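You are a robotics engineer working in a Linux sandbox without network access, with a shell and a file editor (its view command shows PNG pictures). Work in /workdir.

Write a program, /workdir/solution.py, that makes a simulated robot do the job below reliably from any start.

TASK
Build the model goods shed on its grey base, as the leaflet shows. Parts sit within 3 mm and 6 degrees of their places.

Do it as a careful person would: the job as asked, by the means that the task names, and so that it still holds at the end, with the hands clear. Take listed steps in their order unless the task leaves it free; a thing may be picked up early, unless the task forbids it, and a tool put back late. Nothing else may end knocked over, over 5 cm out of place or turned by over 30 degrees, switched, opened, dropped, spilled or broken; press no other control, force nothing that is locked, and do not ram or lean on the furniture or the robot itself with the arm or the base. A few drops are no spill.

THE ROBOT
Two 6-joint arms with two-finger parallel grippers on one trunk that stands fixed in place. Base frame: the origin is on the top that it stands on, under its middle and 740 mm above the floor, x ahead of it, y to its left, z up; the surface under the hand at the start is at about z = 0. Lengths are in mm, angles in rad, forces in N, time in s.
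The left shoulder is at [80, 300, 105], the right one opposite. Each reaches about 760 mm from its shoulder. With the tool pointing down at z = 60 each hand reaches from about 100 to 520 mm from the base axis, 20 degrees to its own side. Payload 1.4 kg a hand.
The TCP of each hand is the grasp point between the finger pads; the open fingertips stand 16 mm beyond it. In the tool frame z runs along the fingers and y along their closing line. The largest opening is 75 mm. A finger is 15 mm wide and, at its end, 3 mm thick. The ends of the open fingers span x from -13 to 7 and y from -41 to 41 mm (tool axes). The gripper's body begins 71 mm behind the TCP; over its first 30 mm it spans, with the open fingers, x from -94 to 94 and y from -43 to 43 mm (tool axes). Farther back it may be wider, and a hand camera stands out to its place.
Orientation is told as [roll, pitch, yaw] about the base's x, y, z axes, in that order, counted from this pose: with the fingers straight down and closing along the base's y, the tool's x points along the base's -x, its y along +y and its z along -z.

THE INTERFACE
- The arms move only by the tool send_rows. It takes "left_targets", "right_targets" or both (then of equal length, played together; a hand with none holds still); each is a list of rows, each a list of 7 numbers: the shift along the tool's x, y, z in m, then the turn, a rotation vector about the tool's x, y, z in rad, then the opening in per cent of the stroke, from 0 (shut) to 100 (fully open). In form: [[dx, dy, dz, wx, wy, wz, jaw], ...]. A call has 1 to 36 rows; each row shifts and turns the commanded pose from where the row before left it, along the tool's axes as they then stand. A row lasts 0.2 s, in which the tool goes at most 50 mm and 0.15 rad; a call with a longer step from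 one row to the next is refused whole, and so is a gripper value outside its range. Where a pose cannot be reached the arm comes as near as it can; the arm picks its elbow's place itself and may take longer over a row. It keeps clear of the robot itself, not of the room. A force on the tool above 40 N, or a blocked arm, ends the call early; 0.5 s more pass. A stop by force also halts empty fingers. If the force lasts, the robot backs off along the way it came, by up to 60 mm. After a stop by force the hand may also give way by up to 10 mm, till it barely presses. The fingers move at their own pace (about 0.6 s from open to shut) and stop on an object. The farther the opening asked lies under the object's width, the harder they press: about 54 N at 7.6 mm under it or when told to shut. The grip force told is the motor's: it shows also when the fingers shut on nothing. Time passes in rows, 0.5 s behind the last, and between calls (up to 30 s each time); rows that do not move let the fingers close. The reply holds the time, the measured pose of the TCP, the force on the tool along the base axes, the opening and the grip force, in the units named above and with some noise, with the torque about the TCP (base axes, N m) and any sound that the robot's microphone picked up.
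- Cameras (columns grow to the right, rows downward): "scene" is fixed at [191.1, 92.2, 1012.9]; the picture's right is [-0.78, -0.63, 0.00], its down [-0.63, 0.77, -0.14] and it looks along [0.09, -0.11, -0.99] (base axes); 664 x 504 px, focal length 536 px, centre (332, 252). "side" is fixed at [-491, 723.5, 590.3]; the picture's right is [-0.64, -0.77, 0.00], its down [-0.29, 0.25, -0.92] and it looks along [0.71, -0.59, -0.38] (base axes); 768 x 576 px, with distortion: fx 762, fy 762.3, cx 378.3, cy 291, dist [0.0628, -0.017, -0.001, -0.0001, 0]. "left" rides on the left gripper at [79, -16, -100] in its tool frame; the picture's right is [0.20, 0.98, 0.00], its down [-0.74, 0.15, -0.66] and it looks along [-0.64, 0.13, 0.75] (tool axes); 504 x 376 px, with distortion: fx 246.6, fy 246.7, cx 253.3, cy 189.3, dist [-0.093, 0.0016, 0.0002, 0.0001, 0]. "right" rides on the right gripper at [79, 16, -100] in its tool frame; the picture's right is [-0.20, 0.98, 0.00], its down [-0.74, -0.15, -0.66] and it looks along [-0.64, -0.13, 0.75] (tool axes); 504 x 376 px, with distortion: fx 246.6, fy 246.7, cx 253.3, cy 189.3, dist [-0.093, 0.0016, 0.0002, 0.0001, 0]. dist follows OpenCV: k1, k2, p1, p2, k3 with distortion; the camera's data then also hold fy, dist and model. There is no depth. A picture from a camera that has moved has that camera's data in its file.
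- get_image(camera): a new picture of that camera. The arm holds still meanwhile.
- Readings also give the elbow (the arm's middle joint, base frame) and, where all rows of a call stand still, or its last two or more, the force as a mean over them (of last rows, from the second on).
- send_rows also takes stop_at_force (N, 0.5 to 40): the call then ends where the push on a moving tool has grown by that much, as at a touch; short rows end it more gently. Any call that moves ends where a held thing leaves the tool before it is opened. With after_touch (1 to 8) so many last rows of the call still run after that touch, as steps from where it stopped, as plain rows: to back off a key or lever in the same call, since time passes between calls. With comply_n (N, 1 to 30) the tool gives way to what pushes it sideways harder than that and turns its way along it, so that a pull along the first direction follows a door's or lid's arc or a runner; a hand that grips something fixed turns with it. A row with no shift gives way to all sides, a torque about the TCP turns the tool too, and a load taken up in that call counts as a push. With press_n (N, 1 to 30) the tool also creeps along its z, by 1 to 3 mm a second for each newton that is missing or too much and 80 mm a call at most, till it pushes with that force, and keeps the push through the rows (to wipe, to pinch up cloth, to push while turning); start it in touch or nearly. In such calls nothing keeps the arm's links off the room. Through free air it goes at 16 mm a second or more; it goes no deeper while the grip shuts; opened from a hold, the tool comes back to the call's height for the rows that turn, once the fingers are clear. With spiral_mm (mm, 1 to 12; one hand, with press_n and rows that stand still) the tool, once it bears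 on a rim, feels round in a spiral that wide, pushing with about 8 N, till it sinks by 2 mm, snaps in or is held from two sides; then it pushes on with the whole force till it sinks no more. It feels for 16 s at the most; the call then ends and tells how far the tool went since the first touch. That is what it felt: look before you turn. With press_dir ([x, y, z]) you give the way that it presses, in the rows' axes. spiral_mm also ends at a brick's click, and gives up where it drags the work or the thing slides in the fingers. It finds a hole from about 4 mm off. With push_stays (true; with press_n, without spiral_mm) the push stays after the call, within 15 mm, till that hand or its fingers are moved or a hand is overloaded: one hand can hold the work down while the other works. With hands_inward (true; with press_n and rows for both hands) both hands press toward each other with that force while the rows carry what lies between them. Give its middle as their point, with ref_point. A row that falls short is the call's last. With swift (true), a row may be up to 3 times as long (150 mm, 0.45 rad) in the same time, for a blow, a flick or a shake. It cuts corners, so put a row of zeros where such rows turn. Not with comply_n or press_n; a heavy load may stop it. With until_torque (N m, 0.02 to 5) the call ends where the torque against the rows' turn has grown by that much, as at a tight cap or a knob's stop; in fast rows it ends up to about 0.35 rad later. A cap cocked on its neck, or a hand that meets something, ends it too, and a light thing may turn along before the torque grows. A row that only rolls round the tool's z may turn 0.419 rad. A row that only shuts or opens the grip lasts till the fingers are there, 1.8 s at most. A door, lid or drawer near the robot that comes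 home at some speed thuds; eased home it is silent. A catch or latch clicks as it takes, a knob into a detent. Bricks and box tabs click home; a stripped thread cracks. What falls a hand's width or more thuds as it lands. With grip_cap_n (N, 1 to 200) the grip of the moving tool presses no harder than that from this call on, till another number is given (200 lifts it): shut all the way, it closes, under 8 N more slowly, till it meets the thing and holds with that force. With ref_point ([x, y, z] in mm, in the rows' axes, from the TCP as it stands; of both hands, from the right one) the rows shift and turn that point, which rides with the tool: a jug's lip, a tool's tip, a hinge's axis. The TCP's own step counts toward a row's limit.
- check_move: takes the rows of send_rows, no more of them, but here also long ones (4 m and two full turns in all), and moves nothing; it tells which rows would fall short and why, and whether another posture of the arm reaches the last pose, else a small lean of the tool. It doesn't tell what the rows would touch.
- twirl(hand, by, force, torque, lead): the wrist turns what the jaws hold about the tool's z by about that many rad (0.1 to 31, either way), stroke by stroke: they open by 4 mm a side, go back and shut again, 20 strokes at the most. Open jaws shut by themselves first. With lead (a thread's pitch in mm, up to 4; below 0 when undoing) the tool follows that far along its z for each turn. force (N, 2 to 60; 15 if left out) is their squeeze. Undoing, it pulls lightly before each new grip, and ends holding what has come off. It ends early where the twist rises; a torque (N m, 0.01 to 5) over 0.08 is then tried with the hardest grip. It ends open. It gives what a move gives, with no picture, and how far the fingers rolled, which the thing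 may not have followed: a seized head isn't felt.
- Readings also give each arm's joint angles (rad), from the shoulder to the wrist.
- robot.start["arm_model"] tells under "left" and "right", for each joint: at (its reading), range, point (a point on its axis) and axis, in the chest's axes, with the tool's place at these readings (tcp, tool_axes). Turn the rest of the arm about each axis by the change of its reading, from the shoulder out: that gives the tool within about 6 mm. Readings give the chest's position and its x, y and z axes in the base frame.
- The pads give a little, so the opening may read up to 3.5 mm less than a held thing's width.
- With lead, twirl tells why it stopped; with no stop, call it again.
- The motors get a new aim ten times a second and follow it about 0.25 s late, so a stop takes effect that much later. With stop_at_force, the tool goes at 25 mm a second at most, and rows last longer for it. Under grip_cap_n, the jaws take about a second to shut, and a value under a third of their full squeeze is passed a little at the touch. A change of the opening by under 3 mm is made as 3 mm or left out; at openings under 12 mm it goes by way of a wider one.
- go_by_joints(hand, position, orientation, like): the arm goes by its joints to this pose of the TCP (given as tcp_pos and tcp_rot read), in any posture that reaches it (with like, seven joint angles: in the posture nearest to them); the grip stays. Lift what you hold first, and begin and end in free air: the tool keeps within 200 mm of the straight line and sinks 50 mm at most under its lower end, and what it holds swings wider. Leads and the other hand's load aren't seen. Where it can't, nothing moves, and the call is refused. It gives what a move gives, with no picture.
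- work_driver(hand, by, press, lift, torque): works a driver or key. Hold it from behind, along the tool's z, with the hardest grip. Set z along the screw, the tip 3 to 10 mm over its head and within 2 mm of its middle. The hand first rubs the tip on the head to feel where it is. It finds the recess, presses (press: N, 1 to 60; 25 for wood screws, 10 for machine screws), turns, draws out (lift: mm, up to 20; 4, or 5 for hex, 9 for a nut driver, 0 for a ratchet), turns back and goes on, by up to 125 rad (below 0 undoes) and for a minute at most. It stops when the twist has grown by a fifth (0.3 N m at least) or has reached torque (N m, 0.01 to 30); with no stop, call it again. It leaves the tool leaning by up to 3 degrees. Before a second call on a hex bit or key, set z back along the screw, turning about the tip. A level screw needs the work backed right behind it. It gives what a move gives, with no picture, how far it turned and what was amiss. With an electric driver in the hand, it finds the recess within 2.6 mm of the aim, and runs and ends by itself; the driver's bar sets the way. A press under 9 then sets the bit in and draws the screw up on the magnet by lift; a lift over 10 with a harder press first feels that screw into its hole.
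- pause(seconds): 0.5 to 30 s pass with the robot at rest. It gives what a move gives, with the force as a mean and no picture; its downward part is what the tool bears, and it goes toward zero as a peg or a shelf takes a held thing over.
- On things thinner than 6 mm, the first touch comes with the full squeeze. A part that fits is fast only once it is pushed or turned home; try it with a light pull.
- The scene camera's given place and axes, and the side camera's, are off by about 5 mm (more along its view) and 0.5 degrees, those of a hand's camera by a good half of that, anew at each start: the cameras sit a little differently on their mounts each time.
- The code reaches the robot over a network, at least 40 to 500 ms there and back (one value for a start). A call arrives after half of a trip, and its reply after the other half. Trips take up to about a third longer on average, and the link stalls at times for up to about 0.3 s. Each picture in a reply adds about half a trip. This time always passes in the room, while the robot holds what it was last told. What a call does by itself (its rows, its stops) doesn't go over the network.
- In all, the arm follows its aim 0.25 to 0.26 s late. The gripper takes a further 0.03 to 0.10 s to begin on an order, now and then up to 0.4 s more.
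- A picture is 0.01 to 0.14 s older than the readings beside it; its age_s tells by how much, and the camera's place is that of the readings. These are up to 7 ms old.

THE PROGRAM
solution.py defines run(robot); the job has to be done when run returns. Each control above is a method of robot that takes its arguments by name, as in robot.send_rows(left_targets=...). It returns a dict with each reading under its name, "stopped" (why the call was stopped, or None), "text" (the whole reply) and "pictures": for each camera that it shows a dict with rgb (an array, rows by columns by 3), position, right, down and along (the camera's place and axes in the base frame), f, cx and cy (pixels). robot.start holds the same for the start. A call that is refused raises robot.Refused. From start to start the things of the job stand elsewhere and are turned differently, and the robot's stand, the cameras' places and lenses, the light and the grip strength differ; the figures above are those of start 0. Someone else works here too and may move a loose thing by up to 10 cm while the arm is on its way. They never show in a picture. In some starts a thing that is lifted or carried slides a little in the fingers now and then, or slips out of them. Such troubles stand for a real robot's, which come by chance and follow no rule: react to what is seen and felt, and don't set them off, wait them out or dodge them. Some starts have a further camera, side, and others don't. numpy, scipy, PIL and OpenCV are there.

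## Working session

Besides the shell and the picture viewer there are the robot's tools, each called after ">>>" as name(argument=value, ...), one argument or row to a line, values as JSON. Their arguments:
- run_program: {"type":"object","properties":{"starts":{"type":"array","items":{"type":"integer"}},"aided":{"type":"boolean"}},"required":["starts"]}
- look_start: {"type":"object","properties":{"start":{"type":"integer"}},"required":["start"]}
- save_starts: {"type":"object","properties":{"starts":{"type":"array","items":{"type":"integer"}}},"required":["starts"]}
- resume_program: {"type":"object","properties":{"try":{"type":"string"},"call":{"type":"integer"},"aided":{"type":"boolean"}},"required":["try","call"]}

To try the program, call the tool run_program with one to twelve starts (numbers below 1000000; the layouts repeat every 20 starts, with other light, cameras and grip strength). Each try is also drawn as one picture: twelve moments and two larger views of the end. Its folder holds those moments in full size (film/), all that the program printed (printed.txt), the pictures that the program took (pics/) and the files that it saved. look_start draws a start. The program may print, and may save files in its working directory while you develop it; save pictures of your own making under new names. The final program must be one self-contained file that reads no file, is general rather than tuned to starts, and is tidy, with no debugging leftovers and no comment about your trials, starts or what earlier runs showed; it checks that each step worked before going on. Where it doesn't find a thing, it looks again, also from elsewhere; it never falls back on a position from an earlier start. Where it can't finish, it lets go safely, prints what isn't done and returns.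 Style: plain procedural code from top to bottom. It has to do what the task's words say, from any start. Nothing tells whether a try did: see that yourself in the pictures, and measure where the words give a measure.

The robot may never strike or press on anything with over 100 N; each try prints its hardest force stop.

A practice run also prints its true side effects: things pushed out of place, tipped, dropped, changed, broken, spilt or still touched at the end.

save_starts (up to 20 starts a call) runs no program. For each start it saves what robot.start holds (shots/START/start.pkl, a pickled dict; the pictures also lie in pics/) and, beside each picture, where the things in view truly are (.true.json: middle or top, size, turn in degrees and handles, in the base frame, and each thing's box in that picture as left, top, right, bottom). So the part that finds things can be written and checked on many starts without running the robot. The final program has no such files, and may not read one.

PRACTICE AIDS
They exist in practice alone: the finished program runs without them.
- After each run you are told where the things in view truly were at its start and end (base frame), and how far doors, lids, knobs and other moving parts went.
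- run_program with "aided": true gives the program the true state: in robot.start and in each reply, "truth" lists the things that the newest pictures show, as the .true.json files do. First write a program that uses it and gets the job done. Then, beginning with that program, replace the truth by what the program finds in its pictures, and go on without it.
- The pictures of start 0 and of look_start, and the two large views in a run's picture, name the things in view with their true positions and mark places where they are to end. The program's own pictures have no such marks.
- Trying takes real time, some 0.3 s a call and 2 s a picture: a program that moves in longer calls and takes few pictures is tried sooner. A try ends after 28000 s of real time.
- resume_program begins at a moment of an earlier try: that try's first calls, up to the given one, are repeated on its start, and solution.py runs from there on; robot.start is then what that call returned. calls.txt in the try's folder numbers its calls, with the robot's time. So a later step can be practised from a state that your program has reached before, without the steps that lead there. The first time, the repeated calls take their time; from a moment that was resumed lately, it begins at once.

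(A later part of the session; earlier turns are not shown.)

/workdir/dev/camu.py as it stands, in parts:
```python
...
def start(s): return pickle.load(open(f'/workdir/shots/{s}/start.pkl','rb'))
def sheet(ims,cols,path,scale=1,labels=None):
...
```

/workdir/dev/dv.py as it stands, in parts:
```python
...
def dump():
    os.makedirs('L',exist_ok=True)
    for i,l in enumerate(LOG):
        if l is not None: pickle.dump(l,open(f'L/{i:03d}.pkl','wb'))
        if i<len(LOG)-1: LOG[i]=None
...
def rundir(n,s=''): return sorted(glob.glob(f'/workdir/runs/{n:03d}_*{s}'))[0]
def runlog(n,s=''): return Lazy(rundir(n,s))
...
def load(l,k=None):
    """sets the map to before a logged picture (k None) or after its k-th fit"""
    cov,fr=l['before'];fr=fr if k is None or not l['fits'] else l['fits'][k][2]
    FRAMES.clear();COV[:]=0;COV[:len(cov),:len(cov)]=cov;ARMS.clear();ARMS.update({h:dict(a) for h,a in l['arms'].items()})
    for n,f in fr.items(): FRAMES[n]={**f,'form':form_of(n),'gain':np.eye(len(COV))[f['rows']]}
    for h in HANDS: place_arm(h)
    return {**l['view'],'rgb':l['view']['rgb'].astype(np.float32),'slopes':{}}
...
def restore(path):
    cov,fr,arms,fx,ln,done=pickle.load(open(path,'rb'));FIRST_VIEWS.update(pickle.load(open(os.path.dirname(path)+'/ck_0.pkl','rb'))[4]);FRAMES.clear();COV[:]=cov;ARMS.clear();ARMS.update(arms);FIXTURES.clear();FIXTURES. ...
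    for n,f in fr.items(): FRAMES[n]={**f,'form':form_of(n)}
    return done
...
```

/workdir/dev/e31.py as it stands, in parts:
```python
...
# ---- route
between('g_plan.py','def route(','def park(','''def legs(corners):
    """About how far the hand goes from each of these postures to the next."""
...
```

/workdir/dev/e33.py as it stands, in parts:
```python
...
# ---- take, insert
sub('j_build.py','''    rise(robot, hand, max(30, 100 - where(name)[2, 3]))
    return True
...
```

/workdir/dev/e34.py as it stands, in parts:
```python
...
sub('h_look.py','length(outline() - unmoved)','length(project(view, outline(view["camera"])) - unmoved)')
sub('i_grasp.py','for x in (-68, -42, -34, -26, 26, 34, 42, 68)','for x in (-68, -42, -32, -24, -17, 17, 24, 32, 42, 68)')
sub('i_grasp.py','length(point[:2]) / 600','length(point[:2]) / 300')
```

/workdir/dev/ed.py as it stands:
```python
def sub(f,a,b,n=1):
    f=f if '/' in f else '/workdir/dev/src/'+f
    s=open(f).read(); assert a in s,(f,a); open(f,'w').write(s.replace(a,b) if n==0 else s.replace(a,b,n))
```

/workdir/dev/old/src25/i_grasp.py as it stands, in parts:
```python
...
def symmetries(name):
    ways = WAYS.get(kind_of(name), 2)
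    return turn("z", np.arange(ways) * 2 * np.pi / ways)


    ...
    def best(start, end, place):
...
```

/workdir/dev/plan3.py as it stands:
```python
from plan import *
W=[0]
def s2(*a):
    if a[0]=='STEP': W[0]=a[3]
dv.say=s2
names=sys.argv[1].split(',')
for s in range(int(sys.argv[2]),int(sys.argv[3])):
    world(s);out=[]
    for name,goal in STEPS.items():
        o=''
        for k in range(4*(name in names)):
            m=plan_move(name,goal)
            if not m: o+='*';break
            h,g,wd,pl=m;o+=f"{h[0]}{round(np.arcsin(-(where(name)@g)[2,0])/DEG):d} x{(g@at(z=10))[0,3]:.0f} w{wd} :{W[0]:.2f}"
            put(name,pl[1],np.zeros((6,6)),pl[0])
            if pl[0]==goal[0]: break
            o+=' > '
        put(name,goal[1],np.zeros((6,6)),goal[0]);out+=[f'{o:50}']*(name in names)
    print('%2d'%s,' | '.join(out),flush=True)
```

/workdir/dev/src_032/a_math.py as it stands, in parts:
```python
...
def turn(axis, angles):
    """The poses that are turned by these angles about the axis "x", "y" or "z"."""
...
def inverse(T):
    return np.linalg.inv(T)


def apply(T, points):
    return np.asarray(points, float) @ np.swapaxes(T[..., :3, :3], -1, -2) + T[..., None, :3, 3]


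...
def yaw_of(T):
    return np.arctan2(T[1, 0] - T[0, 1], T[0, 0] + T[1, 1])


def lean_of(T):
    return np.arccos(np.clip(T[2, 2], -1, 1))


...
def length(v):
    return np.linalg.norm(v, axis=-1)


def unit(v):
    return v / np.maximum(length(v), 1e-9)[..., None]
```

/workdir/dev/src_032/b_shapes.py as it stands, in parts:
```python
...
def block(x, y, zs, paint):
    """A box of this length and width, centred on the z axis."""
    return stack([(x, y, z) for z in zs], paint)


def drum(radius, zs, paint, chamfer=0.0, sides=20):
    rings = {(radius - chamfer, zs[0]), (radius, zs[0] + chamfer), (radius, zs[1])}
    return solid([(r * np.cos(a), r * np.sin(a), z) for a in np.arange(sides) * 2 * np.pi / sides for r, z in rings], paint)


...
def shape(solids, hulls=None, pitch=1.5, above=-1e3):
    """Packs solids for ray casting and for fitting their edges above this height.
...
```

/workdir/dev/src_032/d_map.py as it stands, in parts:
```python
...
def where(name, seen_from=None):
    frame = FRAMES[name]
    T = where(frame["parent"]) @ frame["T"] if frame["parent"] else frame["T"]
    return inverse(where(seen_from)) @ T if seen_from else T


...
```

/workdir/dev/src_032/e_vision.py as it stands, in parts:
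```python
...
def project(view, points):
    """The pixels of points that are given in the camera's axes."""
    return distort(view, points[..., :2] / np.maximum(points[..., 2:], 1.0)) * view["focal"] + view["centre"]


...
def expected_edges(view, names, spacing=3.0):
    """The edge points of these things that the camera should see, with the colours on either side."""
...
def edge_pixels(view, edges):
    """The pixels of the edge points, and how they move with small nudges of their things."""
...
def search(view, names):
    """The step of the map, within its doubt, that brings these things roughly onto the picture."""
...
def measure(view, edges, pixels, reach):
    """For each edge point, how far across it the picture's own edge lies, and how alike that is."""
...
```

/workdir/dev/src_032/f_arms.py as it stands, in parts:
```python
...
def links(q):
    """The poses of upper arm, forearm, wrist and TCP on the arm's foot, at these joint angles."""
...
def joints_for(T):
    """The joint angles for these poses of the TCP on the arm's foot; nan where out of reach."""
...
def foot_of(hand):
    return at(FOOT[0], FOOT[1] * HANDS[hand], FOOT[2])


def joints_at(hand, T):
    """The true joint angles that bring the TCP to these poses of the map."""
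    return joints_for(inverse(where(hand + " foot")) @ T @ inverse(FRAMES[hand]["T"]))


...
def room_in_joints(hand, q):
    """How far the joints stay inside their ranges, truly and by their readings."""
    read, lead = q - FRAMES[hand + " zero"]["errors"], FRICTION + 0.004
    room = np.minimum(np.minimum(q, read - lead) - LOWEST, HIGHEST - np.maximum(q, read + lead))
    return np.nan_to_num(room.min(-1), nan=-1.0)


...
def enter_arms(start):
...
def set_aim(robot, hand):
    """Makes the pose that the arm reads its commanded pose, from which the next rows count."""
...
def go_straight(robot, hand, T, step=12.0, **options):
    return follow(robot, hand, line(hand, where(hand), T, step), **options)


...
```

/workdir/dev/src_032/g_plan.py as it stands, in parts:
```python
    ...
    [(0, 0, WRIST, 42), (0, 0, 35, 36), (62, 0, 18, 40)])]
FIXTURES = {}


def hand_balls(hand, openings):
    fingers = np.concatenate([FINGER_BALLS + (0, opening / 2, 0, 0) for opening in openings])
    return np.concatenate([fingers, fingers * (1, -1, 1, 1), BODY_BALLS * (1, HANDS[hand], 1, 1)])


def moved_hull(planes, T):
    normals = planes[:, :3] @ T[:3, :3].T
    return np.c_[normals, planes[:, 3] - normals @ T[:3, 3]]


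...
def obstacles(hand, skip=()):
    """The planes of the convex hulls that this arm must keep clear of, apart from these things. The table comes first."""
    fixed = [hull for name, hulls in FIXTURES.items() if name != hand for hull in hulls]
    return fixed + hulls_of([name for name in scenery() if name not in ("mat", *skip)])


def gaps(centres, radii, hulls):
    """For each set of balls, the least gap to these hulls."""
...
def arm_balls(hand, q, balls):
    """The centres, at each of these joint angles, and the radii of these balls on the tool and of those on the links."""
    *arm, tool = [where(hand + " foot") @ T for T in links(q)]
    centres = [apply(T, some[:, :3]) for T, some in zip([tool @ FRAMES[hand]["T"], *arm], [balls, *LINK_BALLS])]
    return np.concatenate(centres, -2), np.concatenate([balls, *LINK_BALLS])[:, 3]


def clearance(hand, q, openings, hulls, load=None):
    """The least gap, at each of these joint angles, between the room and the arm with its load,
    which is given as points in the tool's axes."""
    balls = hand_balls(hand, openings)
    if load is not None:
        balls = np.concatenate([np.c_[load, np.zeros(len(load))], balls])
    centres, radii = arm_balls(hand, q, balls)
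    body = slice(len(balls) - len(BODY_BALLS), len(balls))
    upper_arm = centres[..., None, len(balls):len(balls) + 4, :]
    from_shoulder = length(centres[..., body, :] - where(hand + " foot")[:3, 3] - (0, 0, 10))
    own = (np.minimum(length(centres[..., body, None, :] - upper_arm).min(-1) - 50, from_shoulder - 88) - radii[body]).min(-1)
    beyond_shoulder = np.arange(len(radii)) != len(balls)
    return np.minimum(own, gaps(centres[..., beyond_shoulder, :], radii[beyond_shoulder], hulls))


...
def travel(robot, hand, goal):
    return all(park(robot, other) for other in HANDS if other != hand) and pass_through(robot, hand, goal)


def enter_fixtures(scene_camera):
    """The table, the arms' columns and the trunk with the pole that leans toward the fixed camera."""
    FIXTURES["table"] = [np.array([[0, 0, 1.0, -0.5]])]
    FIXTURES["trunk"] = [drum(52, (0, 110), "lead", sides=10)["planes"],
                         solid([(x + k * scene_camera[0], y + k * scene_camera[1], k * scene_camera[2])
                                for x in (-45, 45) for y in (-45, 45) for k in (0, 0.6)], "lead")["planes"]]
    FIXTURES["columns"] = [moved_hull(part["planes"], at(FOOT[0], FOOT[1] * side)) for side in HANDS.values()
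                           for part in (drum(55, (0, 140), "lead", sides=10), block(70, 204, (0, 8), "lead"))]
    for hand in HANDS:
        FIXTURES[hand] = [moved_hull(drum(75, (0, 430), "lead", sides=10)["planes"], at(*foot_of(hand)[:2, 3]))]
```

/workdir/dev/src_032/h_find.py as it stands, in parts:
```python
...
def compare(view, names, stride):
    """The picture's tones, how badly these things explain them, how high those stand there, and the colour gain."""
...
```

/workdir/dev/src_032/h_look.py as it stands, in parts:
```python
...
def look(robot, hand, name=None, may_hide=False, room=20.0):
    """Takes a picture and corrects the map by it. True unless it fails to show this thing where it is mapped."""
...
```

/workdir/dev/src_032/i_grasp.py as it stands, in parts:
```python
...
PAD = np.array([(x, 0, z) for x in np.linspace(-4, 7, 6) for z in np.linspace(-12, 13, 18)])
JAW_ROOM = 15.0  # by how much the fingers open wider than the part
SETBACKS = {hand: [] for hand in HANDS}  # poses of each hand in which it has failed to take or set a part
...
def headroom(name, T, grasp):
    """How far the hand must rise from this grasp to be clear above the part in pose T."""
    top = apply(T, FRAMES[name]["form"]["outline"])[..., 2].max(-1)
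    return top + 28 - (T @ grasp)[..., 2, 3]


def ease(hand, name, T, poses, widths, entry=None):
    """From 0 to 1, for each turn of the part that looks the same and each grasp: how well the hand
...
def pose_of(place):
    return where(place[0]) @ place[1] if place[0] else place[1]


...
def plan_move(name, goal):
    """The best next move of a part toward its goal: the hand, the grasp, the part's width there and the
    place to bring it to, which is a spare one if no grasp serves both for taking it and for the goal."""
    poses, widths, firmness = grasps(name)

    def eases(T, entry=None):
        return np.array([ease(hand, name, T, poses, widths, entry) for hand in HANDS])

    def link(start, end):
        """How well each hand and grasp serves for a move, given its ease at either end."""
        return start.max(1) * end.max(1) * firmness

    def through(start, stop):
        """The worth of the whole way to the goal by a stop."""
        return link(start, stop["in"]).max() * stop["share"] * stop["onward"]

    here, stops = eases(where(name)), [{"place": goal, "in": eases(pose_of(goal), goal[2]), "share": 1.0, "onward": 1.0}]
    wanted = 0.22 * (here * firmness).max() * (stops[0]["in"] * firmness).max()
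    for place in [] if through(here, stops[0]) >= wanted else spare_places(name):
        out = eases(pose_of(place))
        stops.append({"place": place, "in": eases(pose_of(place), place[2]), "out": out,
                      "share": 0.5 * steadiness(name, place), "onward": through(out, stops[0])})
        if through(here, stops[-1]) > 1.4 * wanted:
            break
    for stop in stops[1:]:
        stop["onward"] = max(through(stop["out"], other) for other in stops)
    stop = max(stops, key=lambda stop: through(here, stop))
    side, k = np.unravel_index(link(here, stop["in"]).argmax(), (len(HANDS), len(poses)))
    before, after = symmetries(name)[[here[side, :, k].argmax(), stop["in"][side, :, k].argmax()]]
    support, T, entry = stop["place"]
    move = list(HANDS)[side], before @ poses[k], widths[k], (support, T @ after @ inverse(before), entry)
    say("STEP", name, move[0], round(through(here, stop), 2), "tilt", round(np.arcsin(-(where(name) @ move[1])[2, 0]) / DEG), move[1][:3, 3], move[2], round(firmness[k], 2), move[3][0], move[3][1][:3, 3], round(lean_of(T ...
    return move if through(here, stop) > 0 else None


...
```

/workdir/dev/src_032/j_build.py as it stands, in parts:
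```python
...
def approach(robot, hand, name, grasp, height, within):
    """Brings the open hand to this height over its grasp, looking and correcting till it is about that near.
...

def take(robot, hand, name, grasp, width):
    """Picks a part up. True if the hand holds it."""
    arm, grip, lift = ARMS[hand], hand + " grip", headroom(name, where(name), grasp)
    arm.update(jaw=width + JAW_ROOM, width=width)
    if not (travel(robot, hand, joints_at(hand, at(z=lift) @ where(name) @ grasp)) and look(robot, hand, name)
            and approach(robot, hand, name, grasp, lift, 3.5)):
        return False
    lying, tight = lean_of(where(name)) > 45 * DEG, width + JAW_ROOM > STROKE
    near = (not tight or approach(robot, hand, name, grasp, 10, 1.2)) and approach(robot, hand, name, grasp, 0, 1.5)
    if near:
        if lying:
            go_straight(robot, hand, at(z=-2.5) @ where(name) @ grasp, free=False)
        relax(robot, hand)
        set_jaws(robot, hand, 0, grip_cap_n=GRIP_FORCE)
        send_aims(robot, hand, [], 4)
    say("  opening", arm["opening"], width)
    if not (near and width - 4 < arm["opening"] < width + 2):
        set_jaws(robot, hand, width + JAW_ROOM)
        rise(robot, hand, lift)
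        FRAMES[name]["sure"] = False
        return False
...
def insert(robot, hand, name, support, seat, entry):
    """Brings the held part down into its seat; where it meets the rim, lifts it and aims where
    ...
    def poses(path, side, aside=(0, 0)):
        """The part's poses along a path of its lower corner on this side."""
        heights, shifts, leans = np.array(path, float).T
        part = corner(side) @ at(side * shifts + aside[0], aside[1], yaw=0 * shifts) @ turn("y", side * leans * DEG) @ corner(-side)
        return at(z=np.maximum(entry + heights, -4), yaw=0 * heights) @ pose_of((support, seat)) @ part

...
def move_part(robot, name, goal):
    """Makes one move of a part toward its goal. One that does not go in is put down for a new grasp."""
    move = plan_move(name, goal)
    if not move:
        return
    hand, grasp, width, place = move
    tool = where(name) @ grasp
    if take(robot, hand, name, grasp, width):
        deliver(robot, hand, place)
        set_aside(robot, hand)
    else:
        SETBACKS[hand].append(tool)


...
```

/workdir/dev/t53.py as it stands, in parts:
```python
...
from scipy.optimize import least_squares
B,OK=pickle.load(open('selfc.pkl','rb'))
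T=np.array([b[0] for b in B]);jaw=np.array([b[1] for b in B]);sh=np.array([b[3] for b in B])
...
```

```bash
cd /workdir/dev; export OMP_NUM_THREADS=1; cat > t54.py <<'E'
from dv import *
from scipy.optimize import least_squares
B,OK=pickle.load(open('selfc.pkl','rb'))
T=np.array([b[0] for b in B]);jaw=np.array([b[1] for b in B]);sh=np.array([b[3] for b in B]);Q=joints_for(T)
T[:,:2,3]+=(np.maximum(sh-10,0))[:,None]*unit(T[:,:2,3])
H=turn('z',-Q[:,0])
def sdbox(X,c,h): d=np.abs(X-c)-h;return length(np.maximum(d,0))+np.minimum(d.max(-1),0)
def dist(p,K):
    S=p[:4*K].reshape(K,4);C=p[4*K:]
    P=np.repeat(S[None,:,:3],len(T),0).copy();P[:,:2,1]+=jaw[:,None]*.375
    P=np.concatenate([P,P[:,:2]*(1,-1,1)],1);r=np.r_[S[:,3],S[:2,3]];X=apply(T,P)
    X1=apply(H,X) if MODE else X
    return np.concatenate([sdbox(X,(C[0],0,-100),np.array([C[1],C[2],C[3]+100]))-r,sdbox(X1,C[4:7],np.abs(C[7:10]))-C[10]-r],1)
rng=np.random.default_rng(int(sys.argv[3]));K,MODE=int(sys.argv[1]),int(sys.argv[2]);best=None
for it in range(int(sys.argv[4])):
    S=np.array([(-2,3,5,10),(-5,15,-54,16),(90,18,-111,14),(89,21,-66,5),(-50,0,-70,50),*np.c_[rng.uniform(-90,90,K-5),rng.normal(0,20,K-5),rng.uniform(-160,0,K-5),np.full(K-5,15)]],float)+rng.normal(0,5,(K,4))
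    p=np.r_[S.ravel(),0,36,100,-40,0,0,-10,10,10,10,50];p0=p.copy()
    for w in (4,1):
        def f(p):
            d=dist(p,K);m=d.min(1);return np.r_[m-w*np.log(np.exp(-(d-m[:,None])/w).sum(1)),0.01*(p-p0)]
        p=least_squares(f,p,loss='soft_l1',f_scale=2,max_nfev=30).x
    d=dist(p,K);e=d.min(1);s=np.abs(e).mean()
    if best is None or s<best[0]: best=s,p,e,np.bincount(d.argmin(1),minlength=2*K+4).reshape(2,-1)
s,p,e,n=best;print(round(s,2),np.percentile(e,[0,1,5,50,95,99,100]));print(np.c_[p[:4*K].reshape(K,4),n.T[:K]].round(),n.T[K:].ravel());print(p[4*K:].round())
E
(python t54.py 8 0 0 4 > a.txt &  python t54.py 8 1 1 4 > b.txt; wait); cat a.txt b.txt
```

```text
3.97 [-22.98 -17.1   -9.54   0.05   8.74  13.08  23.89]
[[  22.   21.   32.   12.   47.   16.]
 [  17.   52.  -38.   12.    7.   42.]
 [  91.   18. -110.   38.   77.  205.]
 [  87.   22.  -66.   28.   15.  188.]
 [ -39.    2.  -66.   92.  106.  208.]
 [  -7.  -34.  -13.   42.   80.   27.]
 [  71.    5.  -76.    3.    0.    0.]
 [-328. -243. -160.   89.    0.    0.]] [38 11 15 42]
[ 22.  -7.  83. -58.   3.  -0.  -6.   2.   2.  -0.  35.]
3.58 [-24.34 -18.23  -9.86   0.08   7.01  11.02  16.14]
[[  14.   29.   25.   31.   37.   11.]
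 [   8.   47.  -58.   39.   21.   83.]
 [  81.   17. -112.   56.   84.  194.]
 [  56.   16.  -28.   32.    9.   53.]
 [ -49.    1.  -72.  102.   58.   90.]
 [  -8.  -35.  -13.   55.   86.   32.]
 [  79.   21.  -78.   49.   19.  169.]
 [ -89.   65.  -53.   38.    4.    1.]] [43 10 31 89]
[ 28. -26.  79. -58.  10.   1.   2.  20.   4.   5.  -0.]
```

```bash
cd /workdir/dev; export OMP_NUM_THREADS=1; cat > t55.py <<'E'
from dv import *
B,OK=pickle.load(open('selfc.pkl','rb'))
T=np.array([b[0] for b in B]);jaw=np.array([b[1] for b in B]);sh=np.array([b[3] for b in B]);Q=joints_for(T)
T[:,:2,3]+=(np.maximum(sh-10,0))[:,None]*unit(T[:,:2,3])
R,t=T[:,:3,:3],T[:,:3,3];N=len(T)
K,M,seed=map(int,sys.argv[1:4]);rng=np.random.default_rng(seed);best=None
def dist(S,C):
    X=np.einsum('nij,kj->nki',R,S[:,:3])+t[:,None];D=X[:,:,None]-C[:,:3];L=length(D);return L-S[:,3,None]-C[:,3],D/L[...,None]
for it in range(int(sys.argv[4])):
    S=np.c_[rng.uniform(-70,90,K),rng.normal(0,30,K),rng.uniform(-130,10,K),np.full(K,15)];S[0]=(90,18,-111,14);S[1]=(89,21,-66,5)
    C=np.c_[rng.normal(0,10,M),rng.normal(0,40,M),rng.uniform(-90,0,M),np.full(M,40)];C[0]=(0,0,-10,60)
    m=[0,0];v=[0,0]
    for k in range(1500):
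        w=max(6*(1-k/900),0.5);d,U=dist(S,C);lo=d.min((1,2));W=np.exp(-(d-lo[:,None,None])/w);W/=W.sum((1,2),keepdims=True)
        G=W*np.clip(lo/2,-1,1)[:,None,None];GU=G[...,None]*U
        g=[np.c_[np.einsum('nki,nij->kj',GU.sum(2),R),-G.sum((0,2))],np.c_[-GU.sum((0,1)),-G.sum((0,1))]]
        for i,P in enumerate((S,C)):
            m[i]=.9*m[i]+.1*g[i];v[i]=.99*v[i]+.01*g[i]**2;P-=(0.8*(1-k/1500)+.02)*m[i]/(np.sqrt(v[i]/(1-.99**(k+1)))+.3)
        S[:,3]=S[:,3].clip(0,60)
    s=np.abs(lo).mean()
    if best is None or s<best[0]: best=s,S,C,lo,W.sum(0)
s,S,C,e,n=best;print(round(s,2),np.percentile(e,[0,1,5,50,95,99,100]));print(np.c_[S,n].round().astype(int));print(C.round())
E
(python t55.py 10 5 0 4 > a.txt &  python t55.py 14 7 1 2 > b.txt; wait); cat a.txt b.txt
```

```text
2.72 [-19.5  -11.55  -5.82  -0.03   5.78  10.7   22.03]
[[  91   18 -111   30  194   38    0   25   18]
 [  93   22  -70   18  149   12    0    0    5]
 [ -52  -27  -61   56   24   37    0    0    0]
 [ -58   32  -57   53   17    0    0    0   19]
 [  -1  -57  -55   27  121   46    0    1    1]
 [  20    7 -108   36   17    2    0    0    1]
 [  -2  -37    1   29   41   77    0   25    0]
 [  -1   32    7   30   22   18    0   11   12]
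 [  -2   47  -54   36  104   14    0    3    7]
 [  82   15  -36    0   57    4    0    0    4]]
[[  3.  -1.  -6.  46.]
 [  4. -71. -61.  22.]
 [-10.  -6. -34.  22.]
 [-10.  -3. -56.  39.]
 [ 16.  76. -64.  11.]]
2.53 [-18.16 -10.06  -5.47  -0.     5.52  10.06  16.6 ]
[[  93   20 -111   28   44  104    8    0   16   31    4]
 [  92   22  -69   18   57   96    6    0    0   11    1]
 [ -49   -1 -171   54    3    5    0    0    0    0    0]
 [ -35  -19  -86   21    0    0    0    0    0    0    0]
 [  -2   54  -58   30   39   51    4    0    1    8    2]
 [  92    8 -120   20   22   14    5    0   10    5    8]
 [  74   -7  -90    0    8    0    0    0    0    0    0]
 [ -53  -27  -61   57    3   20    0    0    0   36    0]
 [   3   49  -29   24    5   10    7    0    0    6    2]
 [  80   15  -35    0   29   27    4    0    0    4    1]
 [  -2  -56  -55   29   23  104    0    0    1   44    2]
 [  -2  -38    3   28    6   32    0    0   25   76    0]
 [ -59   31  -57   53   11    7   17    0    0    0    1]
 [  -2   31    9   31    9   12   10    0    9   17    2]]
[[ 12.   6.  -4.  37.]
 [  5.  -3.  -5.  43.]
 [ 17.  78. -64.  10.]
 [-22.   3. -26.  18.]
 [ -5.  -7. -58.  33.]
 [  4. -72. -61.  21.]
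 [ 10.  47. -52.  17.]]
```

```bash
cd /workdir/dev; export OMP_NUM_THREADS=1; cat > t56.py <<'E'
from dv import *
from scipy.optimize import least_squares
B,OK=pickle.load(open('selfc.pkl','rb'))
T=np.array([b[0] for b in B]);jaw=np.array([b[1] for b in B]);sh=np.array([b[3] for b in B]);Q=joints_for(T)
T[:,:2,3]+=(np.maximum(sh-10,0))[:,None]*unit(T[:,:2,3])
def model(p):
    S=p[:20].reshape(5,4);S=np.r_[S,S[2:]*(1,-1,1,1)];C=np.array([(p[20],0,p[21],46),(p[22],0,p[23],p[24]),(p[25],p[26],p[27],p[28]),(p[25],-p[26],p[27],p[28])]);return S,C
def dist(p,T=T):
    S,C=model(p);return (length(apply(T,S[:,:3])[:,:,None]-C[:,:3])-S[:,3,None]-C[:,3]).reshape(len(T),-1)
p0=np.array([91,18,-111,30,90,20,-60,15,-55,30,-60,55,-1,52,-55,30,-2,35,4,29,3,-6,-8,-50,38,5,73,-62,20.])
p=least_squares(lambda p:np.r_[dist(p).min(1),.02*(p-p0)],p0,loss='soft_l1',f_scale=3).x.round()
e=dist(p).min(1);print(np.abs(e).mean(),np.percentile(e,[0,1,5,50,95,99,100]));print(*model(p),sep='\n')
for j in (30,50,100): print(j,e[jaw==j].mean(),e[(jaw==j)&np.isin(dist(p).argmin(1)//4,(4,7))].mean())
S,C=model(p)
restore('../runs/032_start2011/ck_17.pkl');hand='right'
P=where('barrel')[:3,3];hulls=obstacles(hand,['barrel']);zero=FRAMES[hand+' zero']['errors']
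yaw,tilt=np.meshgrid(np.arange(-180,180,10)*DEG,np.arange(-90,91,10)*DEG);yaw=yaw.ravel();tilt=tilt.ravel()
G=at(*(P+(0,0,22)))@turn('z',yaw)@turn('y',tilt)@DOWN@at(z=-9)
q=joints_at(hand,np.array([G,at(z=30)@G]));room=room_in_joints(hand,q).min(0);ok=np.flatnonzero(room>0.02)
new=np.min([dist(p,links(x[ok]-zero)[3]).min(1) for x in q],0)
balls=hand_balls(hand,[36]);c,r=arm_balls(hand,q[:,ok],balls);body=slice(len(balls)-len(BODY_BALLS),len(balls))
ua=(length(c[...,body,None,:]-c[...,None,len(balls):len(balls)+4,:]).min(-1)-r[body]).min((0,2))
g=gaps(np.delete(c,len(balls),2),np.delete(r,len(balls)),hulls).min(0)
for k in np.argsort(-new)[:14]: print(round(yaw[ok][k]/DEG),round(tilt[ok][k]/DEG),'new',new[k].round(),'upper',ua[k].round(),'hulls',g[k].round(),'room',room[ok][k].round(2))
E
python t56.py
```

```text
3.0125987602174766 [-19.14 -11.8   -6.49  -0.24   5.73  12.89  33.77]
[[  90.   18. -112.   31.]
 [  88.   22.  -66.   19.]
 [ -56.   28.  -60.   56.]
 [  -2.   55.  -55.   30.]
 [  -1.   36.    2.   30.]
 [ -56.  -28.  -60.   56.]
 [  -2.  -55.  -55.   30.]
 [  -1.  -36.    2.   30.]]
[[  3.   0.  -4.  46.]
 [-10.   0. -55.  39.]
 [  8.  73. -62.  18.]
 [  8. -73. -62.  18.]]
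30 -0.22998911592801938 -0.1678286628835346
50 -0.12149495716596957 -0.11082177647773753
100 -0.30985039143919263 -0.8945243558422592
10 60 new 24.0 upper 42.0 hulls -26.0 room 0.03
-20 50 new 22.0 upper 45.0 hulls -14.0 room 0.06
-10 50 new 22.0 upper 42.0 hulls -14.0 room 0.07
20 60 new 19.0 upper 41.0 hulls -26.0 room 0.05
0 50 new 18.0 upper 39.0 hulls -15.0 room 0.07
-30 50 new 15.0 upper 48.0 hulls -21.0 room 0.07
10 50 new 15.0 upper 36.0 hulls -15.0 room 0.08
30 60 new 14.0 upper 39.0 hulls -26.0 room 0.07
-30 40 new 13.0 upper 40.0 hulls -15.0 room 0.12
20 50 new 11.0 upper 34.0 hulls -15.0 room 0.1
-40 40 new 10.0 upper 45.0 hulls -41.0 room 0.13
-40 50 new 9.0 upper 51.0 hulls -49.0 room 0.07
40 60 new 9.0 upper 35.0 hulls -26.0 room 0.09
-20 40 new 9.0 upper 36.0 hulls -4.0 room 0.12
```

```bash
cd /workdir/dev; export OMP_NUM_THREADS=1; cat >> t56.py <<'E'
print()
FIXTURES["columns"] = [moved_hull(part["planes"], at(FOOT[0], FOOT[1] * side)) for side in HANDS.values() for part in (drum(45, (0, 140), "lead", sides=10), block(70, 204, (0, 8), "lead"))]
for hand in HANDS:
  hulls=obstacles(hand,['barrel']);zero=FRAMES[hand+' zero']['errors']
  yaw,tilt=np.meshgrid(np.arange(-180,180,10)*DEG,np.arange(-90,91,5)*DEG);yaw=yaw.ravel();tilt=tilt.ravel()
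  for roll in (0,10,-10,20,-20,30,-30):
    G=at(*(P+(0,0,22)))@turn('z',yaw)@turn('x',roll*DEG)@turn('y',tilt)@DOWN@at(z=-9)
    q=joints_at(hand,np.array([G,at(z=30)@G]));room=room_in_joints(hand,q).min(0);ok=np.flatnonzero(room>0.02)
    if not len(ok): continue
    new=np.min([dist(p,links(x[ok]-zero)[3]).min(1) for x in q],0)
    balls=hand_balls(hand,[36]);c,r=arm_balls(hand,q[:,ok],balls);body=slice(len(balls)-len(BODY_BALLS),len(balls))
    ua=(length(c[...,body,None,:]-c[...,None,len(balls):len(balls)+4,:]).min(-1)-r[body]).min((0,2))
    G_=np.array([gaps(np.delete(c,len(balls),2),np.delete(r,len(balls)),[h]).min(0) for h in hulls]);g=G_.min(0)
    for k in np.argsort(-np.minimum(np.minimum(new-3,ua-42),g))[:2]: print(hand,roll,round(yaw[ok][k]/DEG),round(tilt[ok][k]/DEG),'new',new[k].round(),'upper',ua[k].round(),'hulls',g[k].round(),G_[:,k].argmin(),'room',room[ok][k].round(2))
print([(n,len(h)) for n,h in FIXTURES.items()])
E
python t56.py | tail -30
```

```text
left 0 -120 -55 new 422.0 upper 277.0 hulls -13.0 7 room 0.37
left 0 -130 -60 new 440.0 upper 273.0 hulls -14.0 0 room 0.24
left 10 -130 -55 new 438.0 upper 277.0 hulls -17.0 7 room 0.41
left 10 -130 -60 new 436.0 upper 283.0 hulls -17.0 0 room 0.55
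left -10 -110 -55 new 400.0 upper 279.0 hulls -2.0 7 room 0.4
left -10 -110 -50 new 402.0 upper 266.0 hulls -4.0 7 room 0.07
left 20 -130 -60 new 431.0 upper 289.0 hulls -19.0 0 room 0.76
left 20 -150 -55 new 433.0 upper 260.0 hulls -21.0 14 room 0.05
left -20 -110 -55 new 399.0 upper 273.0 hulls 1.0 7 room 0.18
left -20 -100 -55 new 383.0 upper 283.0 hulls -1.0 7 room 0.51
left 30 -160 -45 new 425.0 upper 262.0 hulls -8.0 7 room 0.2
left 30 -160 -50 new 424.0 upper 262.0 hulls -12.0 14 room 0.16
left -30 -100 -55 new 382.0 upper 282.0 hulls 2.0 7 room 0.42
left -30 -90 -45 new 376.0 upper 252.0 hulls 2.0 7 room 0.11
right 0 -50 25 new 6.0 upper 47.0 hulls 3.0 10 room 0.21
right 0 -60 5 new 5.0 upper 61.0 hulls 14.0 5 room 0.27
right 10 30 35 new 9.0 upper 47.0 hulls 10.0 14 room 0.15
right 10 40 35 new 6.0 upper 52.0 hulls 10.0 14 room 0.16
right -10 -50 5 new 11.0 upper 69.0 hulls 12.0 0 room 0.25
right -10 -50 10 new 10.0 upper 67.0 hulls 11.0 0 room 0.23
right 20 20 25 new 12.0 upper 59.0 hulls 8.0 0 room 0.15
right 20 20 30 new 12.0 upper 59.0 hulls 8.0 0 room 0.13
right -20 -40 0 new 12.0 upper 76.0 hulls 9.0 0 room 0.23
right -20 -40 5 new 17.0 upper 73.0 hulls 8.0 0 room 0.22
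right 30 20 15 new 9.0 upper 75.0 hulls 5.0 0 room 0.12
right 30 20 20 new 9.0 upper 75.0 hulls 5.0 0 room 0.11
right -30 -50 0 new 9.0 upper 95.0 hulls 6.0 0 room 0.16
right -30 -40 0 new 12.0 upper 90.0 hulls 6.0 0 room 0.18
[('table', 1), ('trunk', 2), ('columns', 4), ('left', 1), ('right', 1), ('unknown', 6)]
```

```bash
cd /workdir; cat > solution.py <<'E'
import sys; sys.path.insert(0,'/workdir/dev')
from dv import *
import re
def run(robot):
    enter_arms(robot.start);enter_fixtures(robot.start['pictures']['scene']['position']);hand='right';set_aim(robot,hand)
    print(robot.start['pictures']['scene']['position'])
    F=foot_of(hand);A=F@links(ARMS[hand]['aim'])[3];rng=np.random.default_rng(0);out=[]
    while len(out)<600:
        H=turn('z',rng.uniform(-1.2,1.2));z=rng.choice([rng.uniform(10,45),rng.uniform(10,175)])
        R=turn('z',rng.uniform(-np.pi,np.pi))@turn('x',rng.normal(0,8)*DEG)@turn('y',rng.normal(0,25)*DEG)@DOWN
        rs=np.arange(300,20,-10.);Ts=inverse(F)@H@at(rs,0*rs,z,0*rs)@R
        q=joints_for(Ts);ok=np.nan_to_num(np.minimum(q-LOWEST,HIGHEST-q).min(1),nan=-1)>0.02
        c=clearance(hand,np.nan_to_num(q),[37],FIXTURES['columns']+FIXTURES['trunk'])
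        k0=np.flatnonzero(ok&(c>55))
        if not len(k0): continue
        k0=k0[-1];k1=k0+np.argmin(np.r_[ok[k0:],False])
        if k1-k0<4 or c[k0:k1].min()>5: continue
        P=[A,*(F@Ts[k0:k1])];jaw=50.0
        rows=[[*(s*(.001,.001,.001,1,1,1)).tolist(),jaw] for s in map(offset,P,P[1:])]
        try: t=robot.check_move(right_targets=rows)['text']
        except robot.Refused as e: t='REF '+str(e)
        out.append((Ts[k0:k1],jaw,t))
    pickle.dump(out,open('chk.pkl','wb'))
E
```

```text
(no output)
```

>>> run_program(
  starts=[2011],
)

```text
start 2011: the program ran to its end; ended at 238 s after 601 calls; force stops 0; side effects: none; picture: runs/035_start2011/film.png
truly, at the start (base frame, mm): goods shed base middle [263.0, -55.0, 10.0], turned 112.0 degrees; grooved timber post middle [260.0, -227.0, 41.0], turned -90.0 degrees; grooved timber post middle [260.0, -275.0, 41.0], turned -90.0 degrees; grooved timber post middle [260.0, -323.0, 41.0], turned -90.0 degrees; grooved timber post middle [310.0, -227.0, 41.0], turned -90.0 degrees; grooved timber post middle [310.0, -275.0, 41.0], turned -90.0 degrees; grooved timber post middle [310.0, -323.0, 41.0], turned -90.0 degrees; door panel middle [261.0, 127.0, 35.0], turned -90.0 degrees; window panel middle [307.0, 127.0, 35.0], turned -90.0 degrees; window panel middle [353.0, 127.0, 35.0], turned -90.0 degrees; plain brick panel middle [399.0, 127.0, 35.0], turned -90.0 degrees; plastered partition middle [261.0, 217.0, 50.0], turned -90.0 degrees; brick gable middle [330.0, 217.0, 50.0], turned -90.0 degrees; brick gable middle [400.0, 217.0, 50.0], turned -90.0 degrees; ridge beam middle [455.0, 3.0, 8.0], turned 85.0 degrees; slate roof middle [410.0, -278.0, 26.0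], turned -96.0 degrees
truly, at the end (base frame, mm): goods shed base middle [263.0, -55.0, 10.0], turned 112.0 degrees; grooved timber post middle [260.0, -227.0, 41.0], turned -90.0 degrees; grooved timber post middle [260.0, -275.0, 41.0], turned -90.0 degrees; grooved timber post middle [260.0, -323.0, 41.0], turned -90.0 degrees; grooved timber post middle [310.0, -227.0, 41.0], turned -90.0 degrees; grooved timber post middle [310.0, -275.0, 41.0], turned -90.0 degrees; grooved timber post middle [310.0, -323.0, 41.0], turned -90.0 degrees; door panel middle [261.0, 127.0, 35.0], turned -90.0 degrees; window panel middle [307.0, 127.0, 35.0], turned -90.0 degrees; window panel middle [353.0, 127.0, 35.0], turned -90.0 degrees; plain brick panel middle [399.0, 127.0, 35.0], turned -90.0 degrees; plastered partition middle [261.0, 217.0, 50.0], turned -90.0 degrees; brick gable middle [330.0, 217.0, 50.0], turned -90.0 degrees; brick gable middle [400.0, 217.0, 50.0], turned -90.0 degrees; ridge beam middle [455.0, 3.0, 8.0], turned 85.0 degrees; slate roof middle [410.0, -278.0, 26.0], turned -96.0 degrees
[  2.3 143.5 966.7]
```

```bash
cd /workdir/dev; export OMP_NUM_THREADS=1; cat > t57.py <<'E'
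from dv import *
import re,collections
from scipy.optimize import least_squares
D=pickle.load(open('../runs/035_start2011/chk.pkl','rb'))
enter_arms(start(11));enter_fixtures([2.3,143.5,966.7]);F=foot_of('right')
why=collections.Counter();B=[];free=[]
for Ts,jaw,t in D:
    m=re.search(r'\(row (\d+): ([^;]*); short by ([\d.]+) mm and ([\d.]+)',t)
    why[(m[2],m[1]=='1') if m else t[:50]]+=1
    if m and int(m[1])>1 and 'meet' in m[2]:
        k=int(m[1])-1;T=Ts[k].copy();T[:3,3]+=float(m[3])/10*(Ts[k-1]-Ts[k])[:3,3];B.append(T)
    elif not m: free.append(Ts[-1])
print(why)
B=np.array(B);q=joints_for(B);c,r=arm_balls('right',q,hand_balls('right',[37]));tr=gaps(c,r,FIXTURES['trunk']);print(np.percentile(tr,[0,1,5,25,50,75,95,99,100]))
if free: c2,_=arm_balls('right',joints_for(np.array(free)),hand_balls('right',[37]));print('free',np.percentile(gaps(c2,r,FIXTURES['trunk']),[0,1,5,25,50,75,95,99,100]))
S=np.array([(90,18,-112,31),(88,22,-66,19),(-56,28,-60,56),(-56,-28,-60,56),(-2,55,-55,30),(-2,-55,-55,30),(-1,36,2,30),(-1,-36,2,30)],float)
X=apply(F@B,S[:,:3])
def f(p): 
    a,b=p[:3],p[3:6];d=b-a;t=np.clip(((X-a)*d).sum(-1)/(d*d).sum(),0,1);return (length(X-a-t[...,None]*d)-S[:,3]-p[6]).min(1)
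p=least_squares(f,[0,0,0,0,0,200,40.],loss='soft_l1',f_scale=3).x;print(p,np.percentile(f(p),[0,1,5,25,50,75,95,99,100]))
E
python t57.py
```

```text
Counter({("the arm would meet the robot's body", False): 536, 'every row is in reach': 53, ('joint 6 at its end (1 is at the shoulder)', True): 10, ('joint 4 at its end (1 is at the shoulder)', True): 1})
[-76.16 -66.33 -51.2  -33.26 -17.8   -3.11  13.98  18.76  90.92]
free [-61.89 -56.85 -49.83 -42.55 -30.19 -12.91  -5.63   1.75   3.9 ]
[ 26.02  -0.64  32.06 -74.03   2.8  236.81  12.11] [-22.07 -14.55 -10.28  -3.36   0.13   3.29   9.27  14.05 132.76]
```

```bash
cd /workdir/dev; export OMP_NUM_THREADS=1; cat ed.py; cat > e35.py <<'E'
from ed import sub
sub('g_plan.py','''FIXTURES = {}
''','''# The robot refuses poses in which these balls round the tool meet these balls round the arm's foot.
GUARDED_HAND = np.array([(90, -18, -112, 31), (88, -22, -66, 19),
                         *[(x, side * y, z, r) for x, y, z, r in ((-56, 28, -60, 56), (-2, 55, -55, 30), (-1, 36, 2, 30)) for side in (-1, 1)]])
GUARDED_FOOT = np.array([(3, 0, -4, 46), (-10, 0, -55, 39), (8, 73, -62, 18), (8, -73, -62, 18)])
FIXTURES = {}
''')
sub('g_plan.py','''    from_shoulder = length(centres[..., body, :] - where(hand + " foot")[:3, 3] - (0, 0, 10))
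    own = (np.minimum(length(centres[..., body, None, :] - upper_arm).min(-1) - 50, from_shoulder - 88) - radii[body]).min(-1)
    beyond_shoulder = np.arange(len(radii)) != len(balls)
    return np.minimum(own, gaps(centres[..., beyond_shoulder, :], radii[beyond_shoulder], hulls))
''','''    own = (length(centres[..., body, None, :] - upper_arm).min(-1) - 45 - radii[body]).min(-1)
    guarded = apply(links(q - FRAMES[hand + " zero"]["errors"])[3], GUARDED_HAND[:, :3] * (1, HANDS[hand], 1))
    guard = (length(guarded[..., None, :] - GUARDED_FOOT[:, :3]) - GUARDED_HAND[:, 3:] - GUARDED_FOOT[:, 3]).min((-1, -2)) - 3
    beyond_shoulder = np.arange(len(radii)) != len(balls)
    return np.minimum(np.minimum(own, guard), gaps(centres[..., beyond_shoulder, :], radii[beyond_shoulder], hulls))
''')
sub('g_plan.py','drum(55, (0, 140), "lead", sides=10)','drum(45, (0, 140), "lead", sides=10)')
E
PYTHONPATH=. python e35.py; cat > t58.py <<'E'
from dv import *
restore('../runs/032_start2011/ck_17.pkl');enter_fixtures([2.3,143.5,966.7])
for k in range(4):
    t=time.time();m=plan_move('barrel',STEPS['barrel']);T=where('barrel')@m[1];print(yaw_of(T@DOWN)/DEG,clearance(m[0],joints_at(m[0],np.array([T,at(z=15)@T,at(z=30)@T])),[36],obstacles(m[0],['barrel'])[1:]),time.time()-t)
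    SETBACKS[m[0]].append(T)
E
python t58.py
```

```text
def sub(f,a,b,n=1):
    f=f if '/' in f else '/workdir/dev/src/'+f
    s=open(f).read(); assert a in s,(f,a); open(f,'w').write(s.replace(a,b) if n==0 else s.replace(a,b,n))
STEP barrel right 0.11 tilt -20 [ 4.27 -3.59 30.46] 21.4 0.68 base [ 85.  -36.   12.2] 0
plan_move barrel -> True 1.4s
-51.09237393031733 [2.39 2.25 2.51] 1.37544846534729
STEP barrel right 0.03 tilt -20 [ 4.27 -3.59 30.46] 21.4 0.68 base [ 85.  -36.   12.2] 0
plan_move barrel -> True 1.2s
-51.09237393031733 [2.39 2.25 2.51] 1.1912884712219238
STEP barrel right 0.01 tilt -20 [ 4.27 -3.59 30.46] 21.4 0.68 base [ 85.  -36.   12.2] 0
plan_move barrel -> True 1.1s
-51.09237393031733 [2.39 2.25 2.51] 1.0582823753356934
STEP barrel right 0.0 tilt -10 [ 2.61 -3.11 30.86] 21.4 0.68 base [ 85.  -36.   12.2] 0
plan_move barrel -> True 1.1s
-61.09501394357016 [ 1.84 -0.29  1.93] 1.098357915878296
```

```bash
cd /workdir/dev; export OMP_NUM_THREADS=1; cat > e36.py <<'E'
from ed import sub
sub('i_grasp.py','''JAW_ROOM = 15.0''','''LEANS = at(z=8) @ turn("x", np.array([0, -12, 12]) * DEG) @ at(z=-8)  # a loose part follows pads that close leaning by this
JAW_ROOM = 15.0''')
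sub('i_grasp.py','''    """The best next move of a part toward its goal: the hand, the grasp, the part's width there and the
    place to bring it to, which is a spare one if no grasp serves both for taking it and for the goal."""''',
'''    """The best next move of a part toward its goal: the hand, the grasp, the lean in which to take it, the part's width
    there and the place to bring it to, which is a spare one if no grasp serves both for taking it and for the goal."""''')
sub('i_grasp.py','''    def eases(T, entry=None):
        return np.array([ease(hand, name, T, poses, widths, entry) for hand in HANDS])
''','''    def eases(T, entry=None, lean=LEANS[0]):
        return np.array([ease(hand, name, T, poses @ lean, widths, entry) for hand in HANDS])
''')
sub('i_grasp.py','''    here, stops = eases(where(name)), [{"place": goal, "in": eases(pose_of(goal), goal[2]), "share": 1.0, "onward": 1.0}]
''','''    takes = [eases(where(name))]
    if takes[0].max() < 0.4 and not FRAMES[name]["parent"]:
        takes += [0.6 * (widths < 30) * eases(where(name), None, lean) for lean in LEANS[1:]]
    here, stops = np.max(takes, 0), [{"place": goal, "in": eases(pose_of(goal), goal[2]), "share": 1.0, "onward": 1.0}]
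''')
sub('i_grasp.py','''    before, after = symmetries(name)[[here[side, :, k].argmax(), stop["in"][side, :, k].argmax()]]
    support, T, entry = stop["place"]
    move = list(HANDS)[side], before @ poses[k], widths[k], (support, T @ after @ inverse(before), entry)
''','''    lean, way = np.unravel_index(np.array(takes)[:, side, :, k].argmax(), (len(takes), here.shape[1]))
    before, after = symmetries(name)[[way, stop["in"][side, :, k].argmax()]]
    support, T, entry = stop["place"]
    move = list(HANDS)[side], before @ poses[k], LEANS[lean], widths[k], (support, T @ after @ inverse(before), entry)
''')
sub('i_grasp.py','move[1][:3, 3], move[2], round(firmness[k], 2), move[3][0], move[3][1][:3, 3]','"lean", lean, move[1][:3, 3], move[3], round(firmness[k], 2), move[4][0], move[4][1][:3, 3]')
sub('j_build.py','''def take(robot, hand, name, grasp, width):
    """Picks a part up. True if the hand holds it."""
    arm, grip, lift = ARMS[hand], hand + " grip", headroom(name, where(name), grasp)
    arm.update(jaw=width + JAW_ROOM, width=width)
    if not (travel(robot, hand, joints_at(hand, at(z=lift) @ where(name) @ grasp)) and look(robot, hand, name)
            and approach(robot, hand, name, grasp, lift, 3.5)):
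        return False
    lying, tight = lean_of(where(name)) > 45 * DEG, width + JAW_ROOM > STROKE
    near = (not tight or approach(robot, hand, name, grasp, 10, 1.2)) and approach(robot, hand, name, grasp, 0, 1.5)
    if near:
        if lying:
            go_straight(robot, hand, at(z=-2.5) @ where(name) @ grasp, free=False)
''','''def take(robot, hand, name, grasp, lean, width):
    """Picks a part up. True if the hand holds it."""
    arm, grip, reach = ARMS[hand], hand + " grip", grasp @ lean
    lift = headroom(name, where(name), reach)
    arm.update(jaw=width + JAW_ROOM, width=width)
    if not (travel(robot, hand, joints_at(hand, at(z=lift) @ where(name) @ reach)) and look(robot, hand, name)
            and approach(robot, hand, name, reach, lift, 3.5)):
        return False
    lying, tight = lean_of(where(name)) > 45 * DEG, width + JAW_ROOM > STROKE
    near = (not tight or approach(robot, hand, name, reach, 10, 1.2)) and approach(robot, hand, name, reach, 0, 1.5)
    if near:
        if lying:
            go_straight(robot, hand, at(z=-2.5) @ where(name) @ reach, free=False)
''')
sub('j_build.py','''    hand, grasp, width, place = move
    tool = where(name) @ grasp
    if take(robot, hand, name, grasp, width):''','''    hand, grasp, lean, width, place = move
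    tool = where(name) @ grasp @ lean
    if take(robot, hand, name, grasp, lean, width):''')
E
PYTHONPATH=. python e36.py; sed -i 's/h,g,wd,pl=m/h,g,ln,wd,pl=m/' plan.py plan3.py; sed -i "s/@m\[1\];/@m[1]@m[2];/" t58.py; python t58.py
```

```text
STEP barrel right 0.2 tilt -10 lean 2 [ 2.58 -2.17 26.92] 21.4 0.78 base [ 85.  -36.   12.2] 0
plan_move barrel -> True 1.9s
-50.03940328555206 [ 9.47  8.17 10.61] 1.8870582580566406
STEP barrel right 0.11 tilt -20 lean 1 [ 3.59  4.27 30.46] 21.4 0.68 base [ 85.  -36.   12.2] 0
plan_move barrel -> True 1.6s
36.78511978049171 [4.03 6.33 5.17] 1.6486644744873047
STEP barrel right 0.07 tilt -20 lean 2 [ 4.27 -3.59 30.46] 21.4 0.68 base [ 85.  -36.   12.2] 0
plan_move barrel -> True 1.6s
-48.967267213317314 [ 9.25  8.28 11.04] 1.6415657997131348
STEP barrel right 0.04 tilt 0 lean 2 [ 1.92 -1.61 27.  ] 21.4 0.78 base [ 85.  -36.   12.2] 0
plan_move barrel -> True 1.9s
-51.0954074711251 [5.81 5.53 7.88] 1.930114984512329
```

```bash
cd /workdir/dev; export OMP_NUM_THREADS=1; cat > t59.py <<'E'
from dv import *
import dv
res={}
for st in ('2012','2014','2015','2016','2017','2018','2019','2026','2033'):
    L=runlog(32,st);n=len(L)
    for i in [*range(0,30),*range(n-25,n)]:
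        l=L[i]
        ks=[k for k,f in enumerate(l['fits']) if f[1].get('pot',(0,0))[0]>8 and f[1]['pot'][1]>.6]
        if not ks or l['hand']=='scene' or l['arms'][l['hand']]['held']: continue
        for r in (3.9,4.2,4.5):
            FORMS['pot']=shape([drum(6.05, (0, 20), "clay", 1.5), drum(6.7, (20, 22), "clay"), drum(r, (22, 22.05), "soot")])
            v=load(l,ks[-1]);e=expected_edges(v,['pot']);px,_=edge_pixels(v,e);m,w=measure(v,e,px,2.5)
            s=length(e['points'][:,:2])<4.6;c=project(v,apply(where('pot',v['camera']),[(0,0,22)]))[0];out=np.sign(((px-c)*e['across']).sum(1))
            res.setdefault(r,[]).append((s.sum(),(~s).sum(),np.median((m*out)[s]) if s.any() else np.nan,w[s].mean() if s.any() else np.nan))
for r,a in res.items(): a=np.array(a);print(r,len(a),np.nanpercentile(a,[10,50,90],axis=0).T.round(2).tolist())
E
python t59.py 2>&1 | tail
```

```text
3.9 113 [[2.2, 15.0, 19.0], [12.0, 20.0, 33.0], [-0.01, 0.46, 0.81], [0.38, 0.6, 0.92]]
4.2 113 [[2.0, 14.0, 18.0], [11.0, 19.0, 33.0], [-0.27, 0.07, 0.4], [0.41, 0.62, 0.92]]
4.5 113 [[1.0, 12.0, 18.0], [10.0, 18.0, 31.0], [-0.62, -0.33, -0.02], [0.34, 0.64, 0.92]]
```

```bash
cd /workdir/dev; export OMP_NUM_THREADS=1; cat > t60.py <<'E'
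from dv import *
ims=[]
for st in ('2012','2011','2017','2033'):
    restore(rundir(32,st)+'/ck_0.pkl');v=FIRST_VIEWS['scene']
    (tones,miss,h),gain=compare(v,[],1)
    bare=cv2.erode((cv2.blur(miss,(3,3))<0.5).astype(np.uint8),np.ones((5,5)))
    im=v['rgb'].copy();im[bare>0]=im[bare>0]*(0.5,1,1);ims.append(im.astype(np.uint8))
sheet(ims,2,'/workdir/v/a.png',1,list(range(4)))
E
python t60.py
```

```text
(no output)
```

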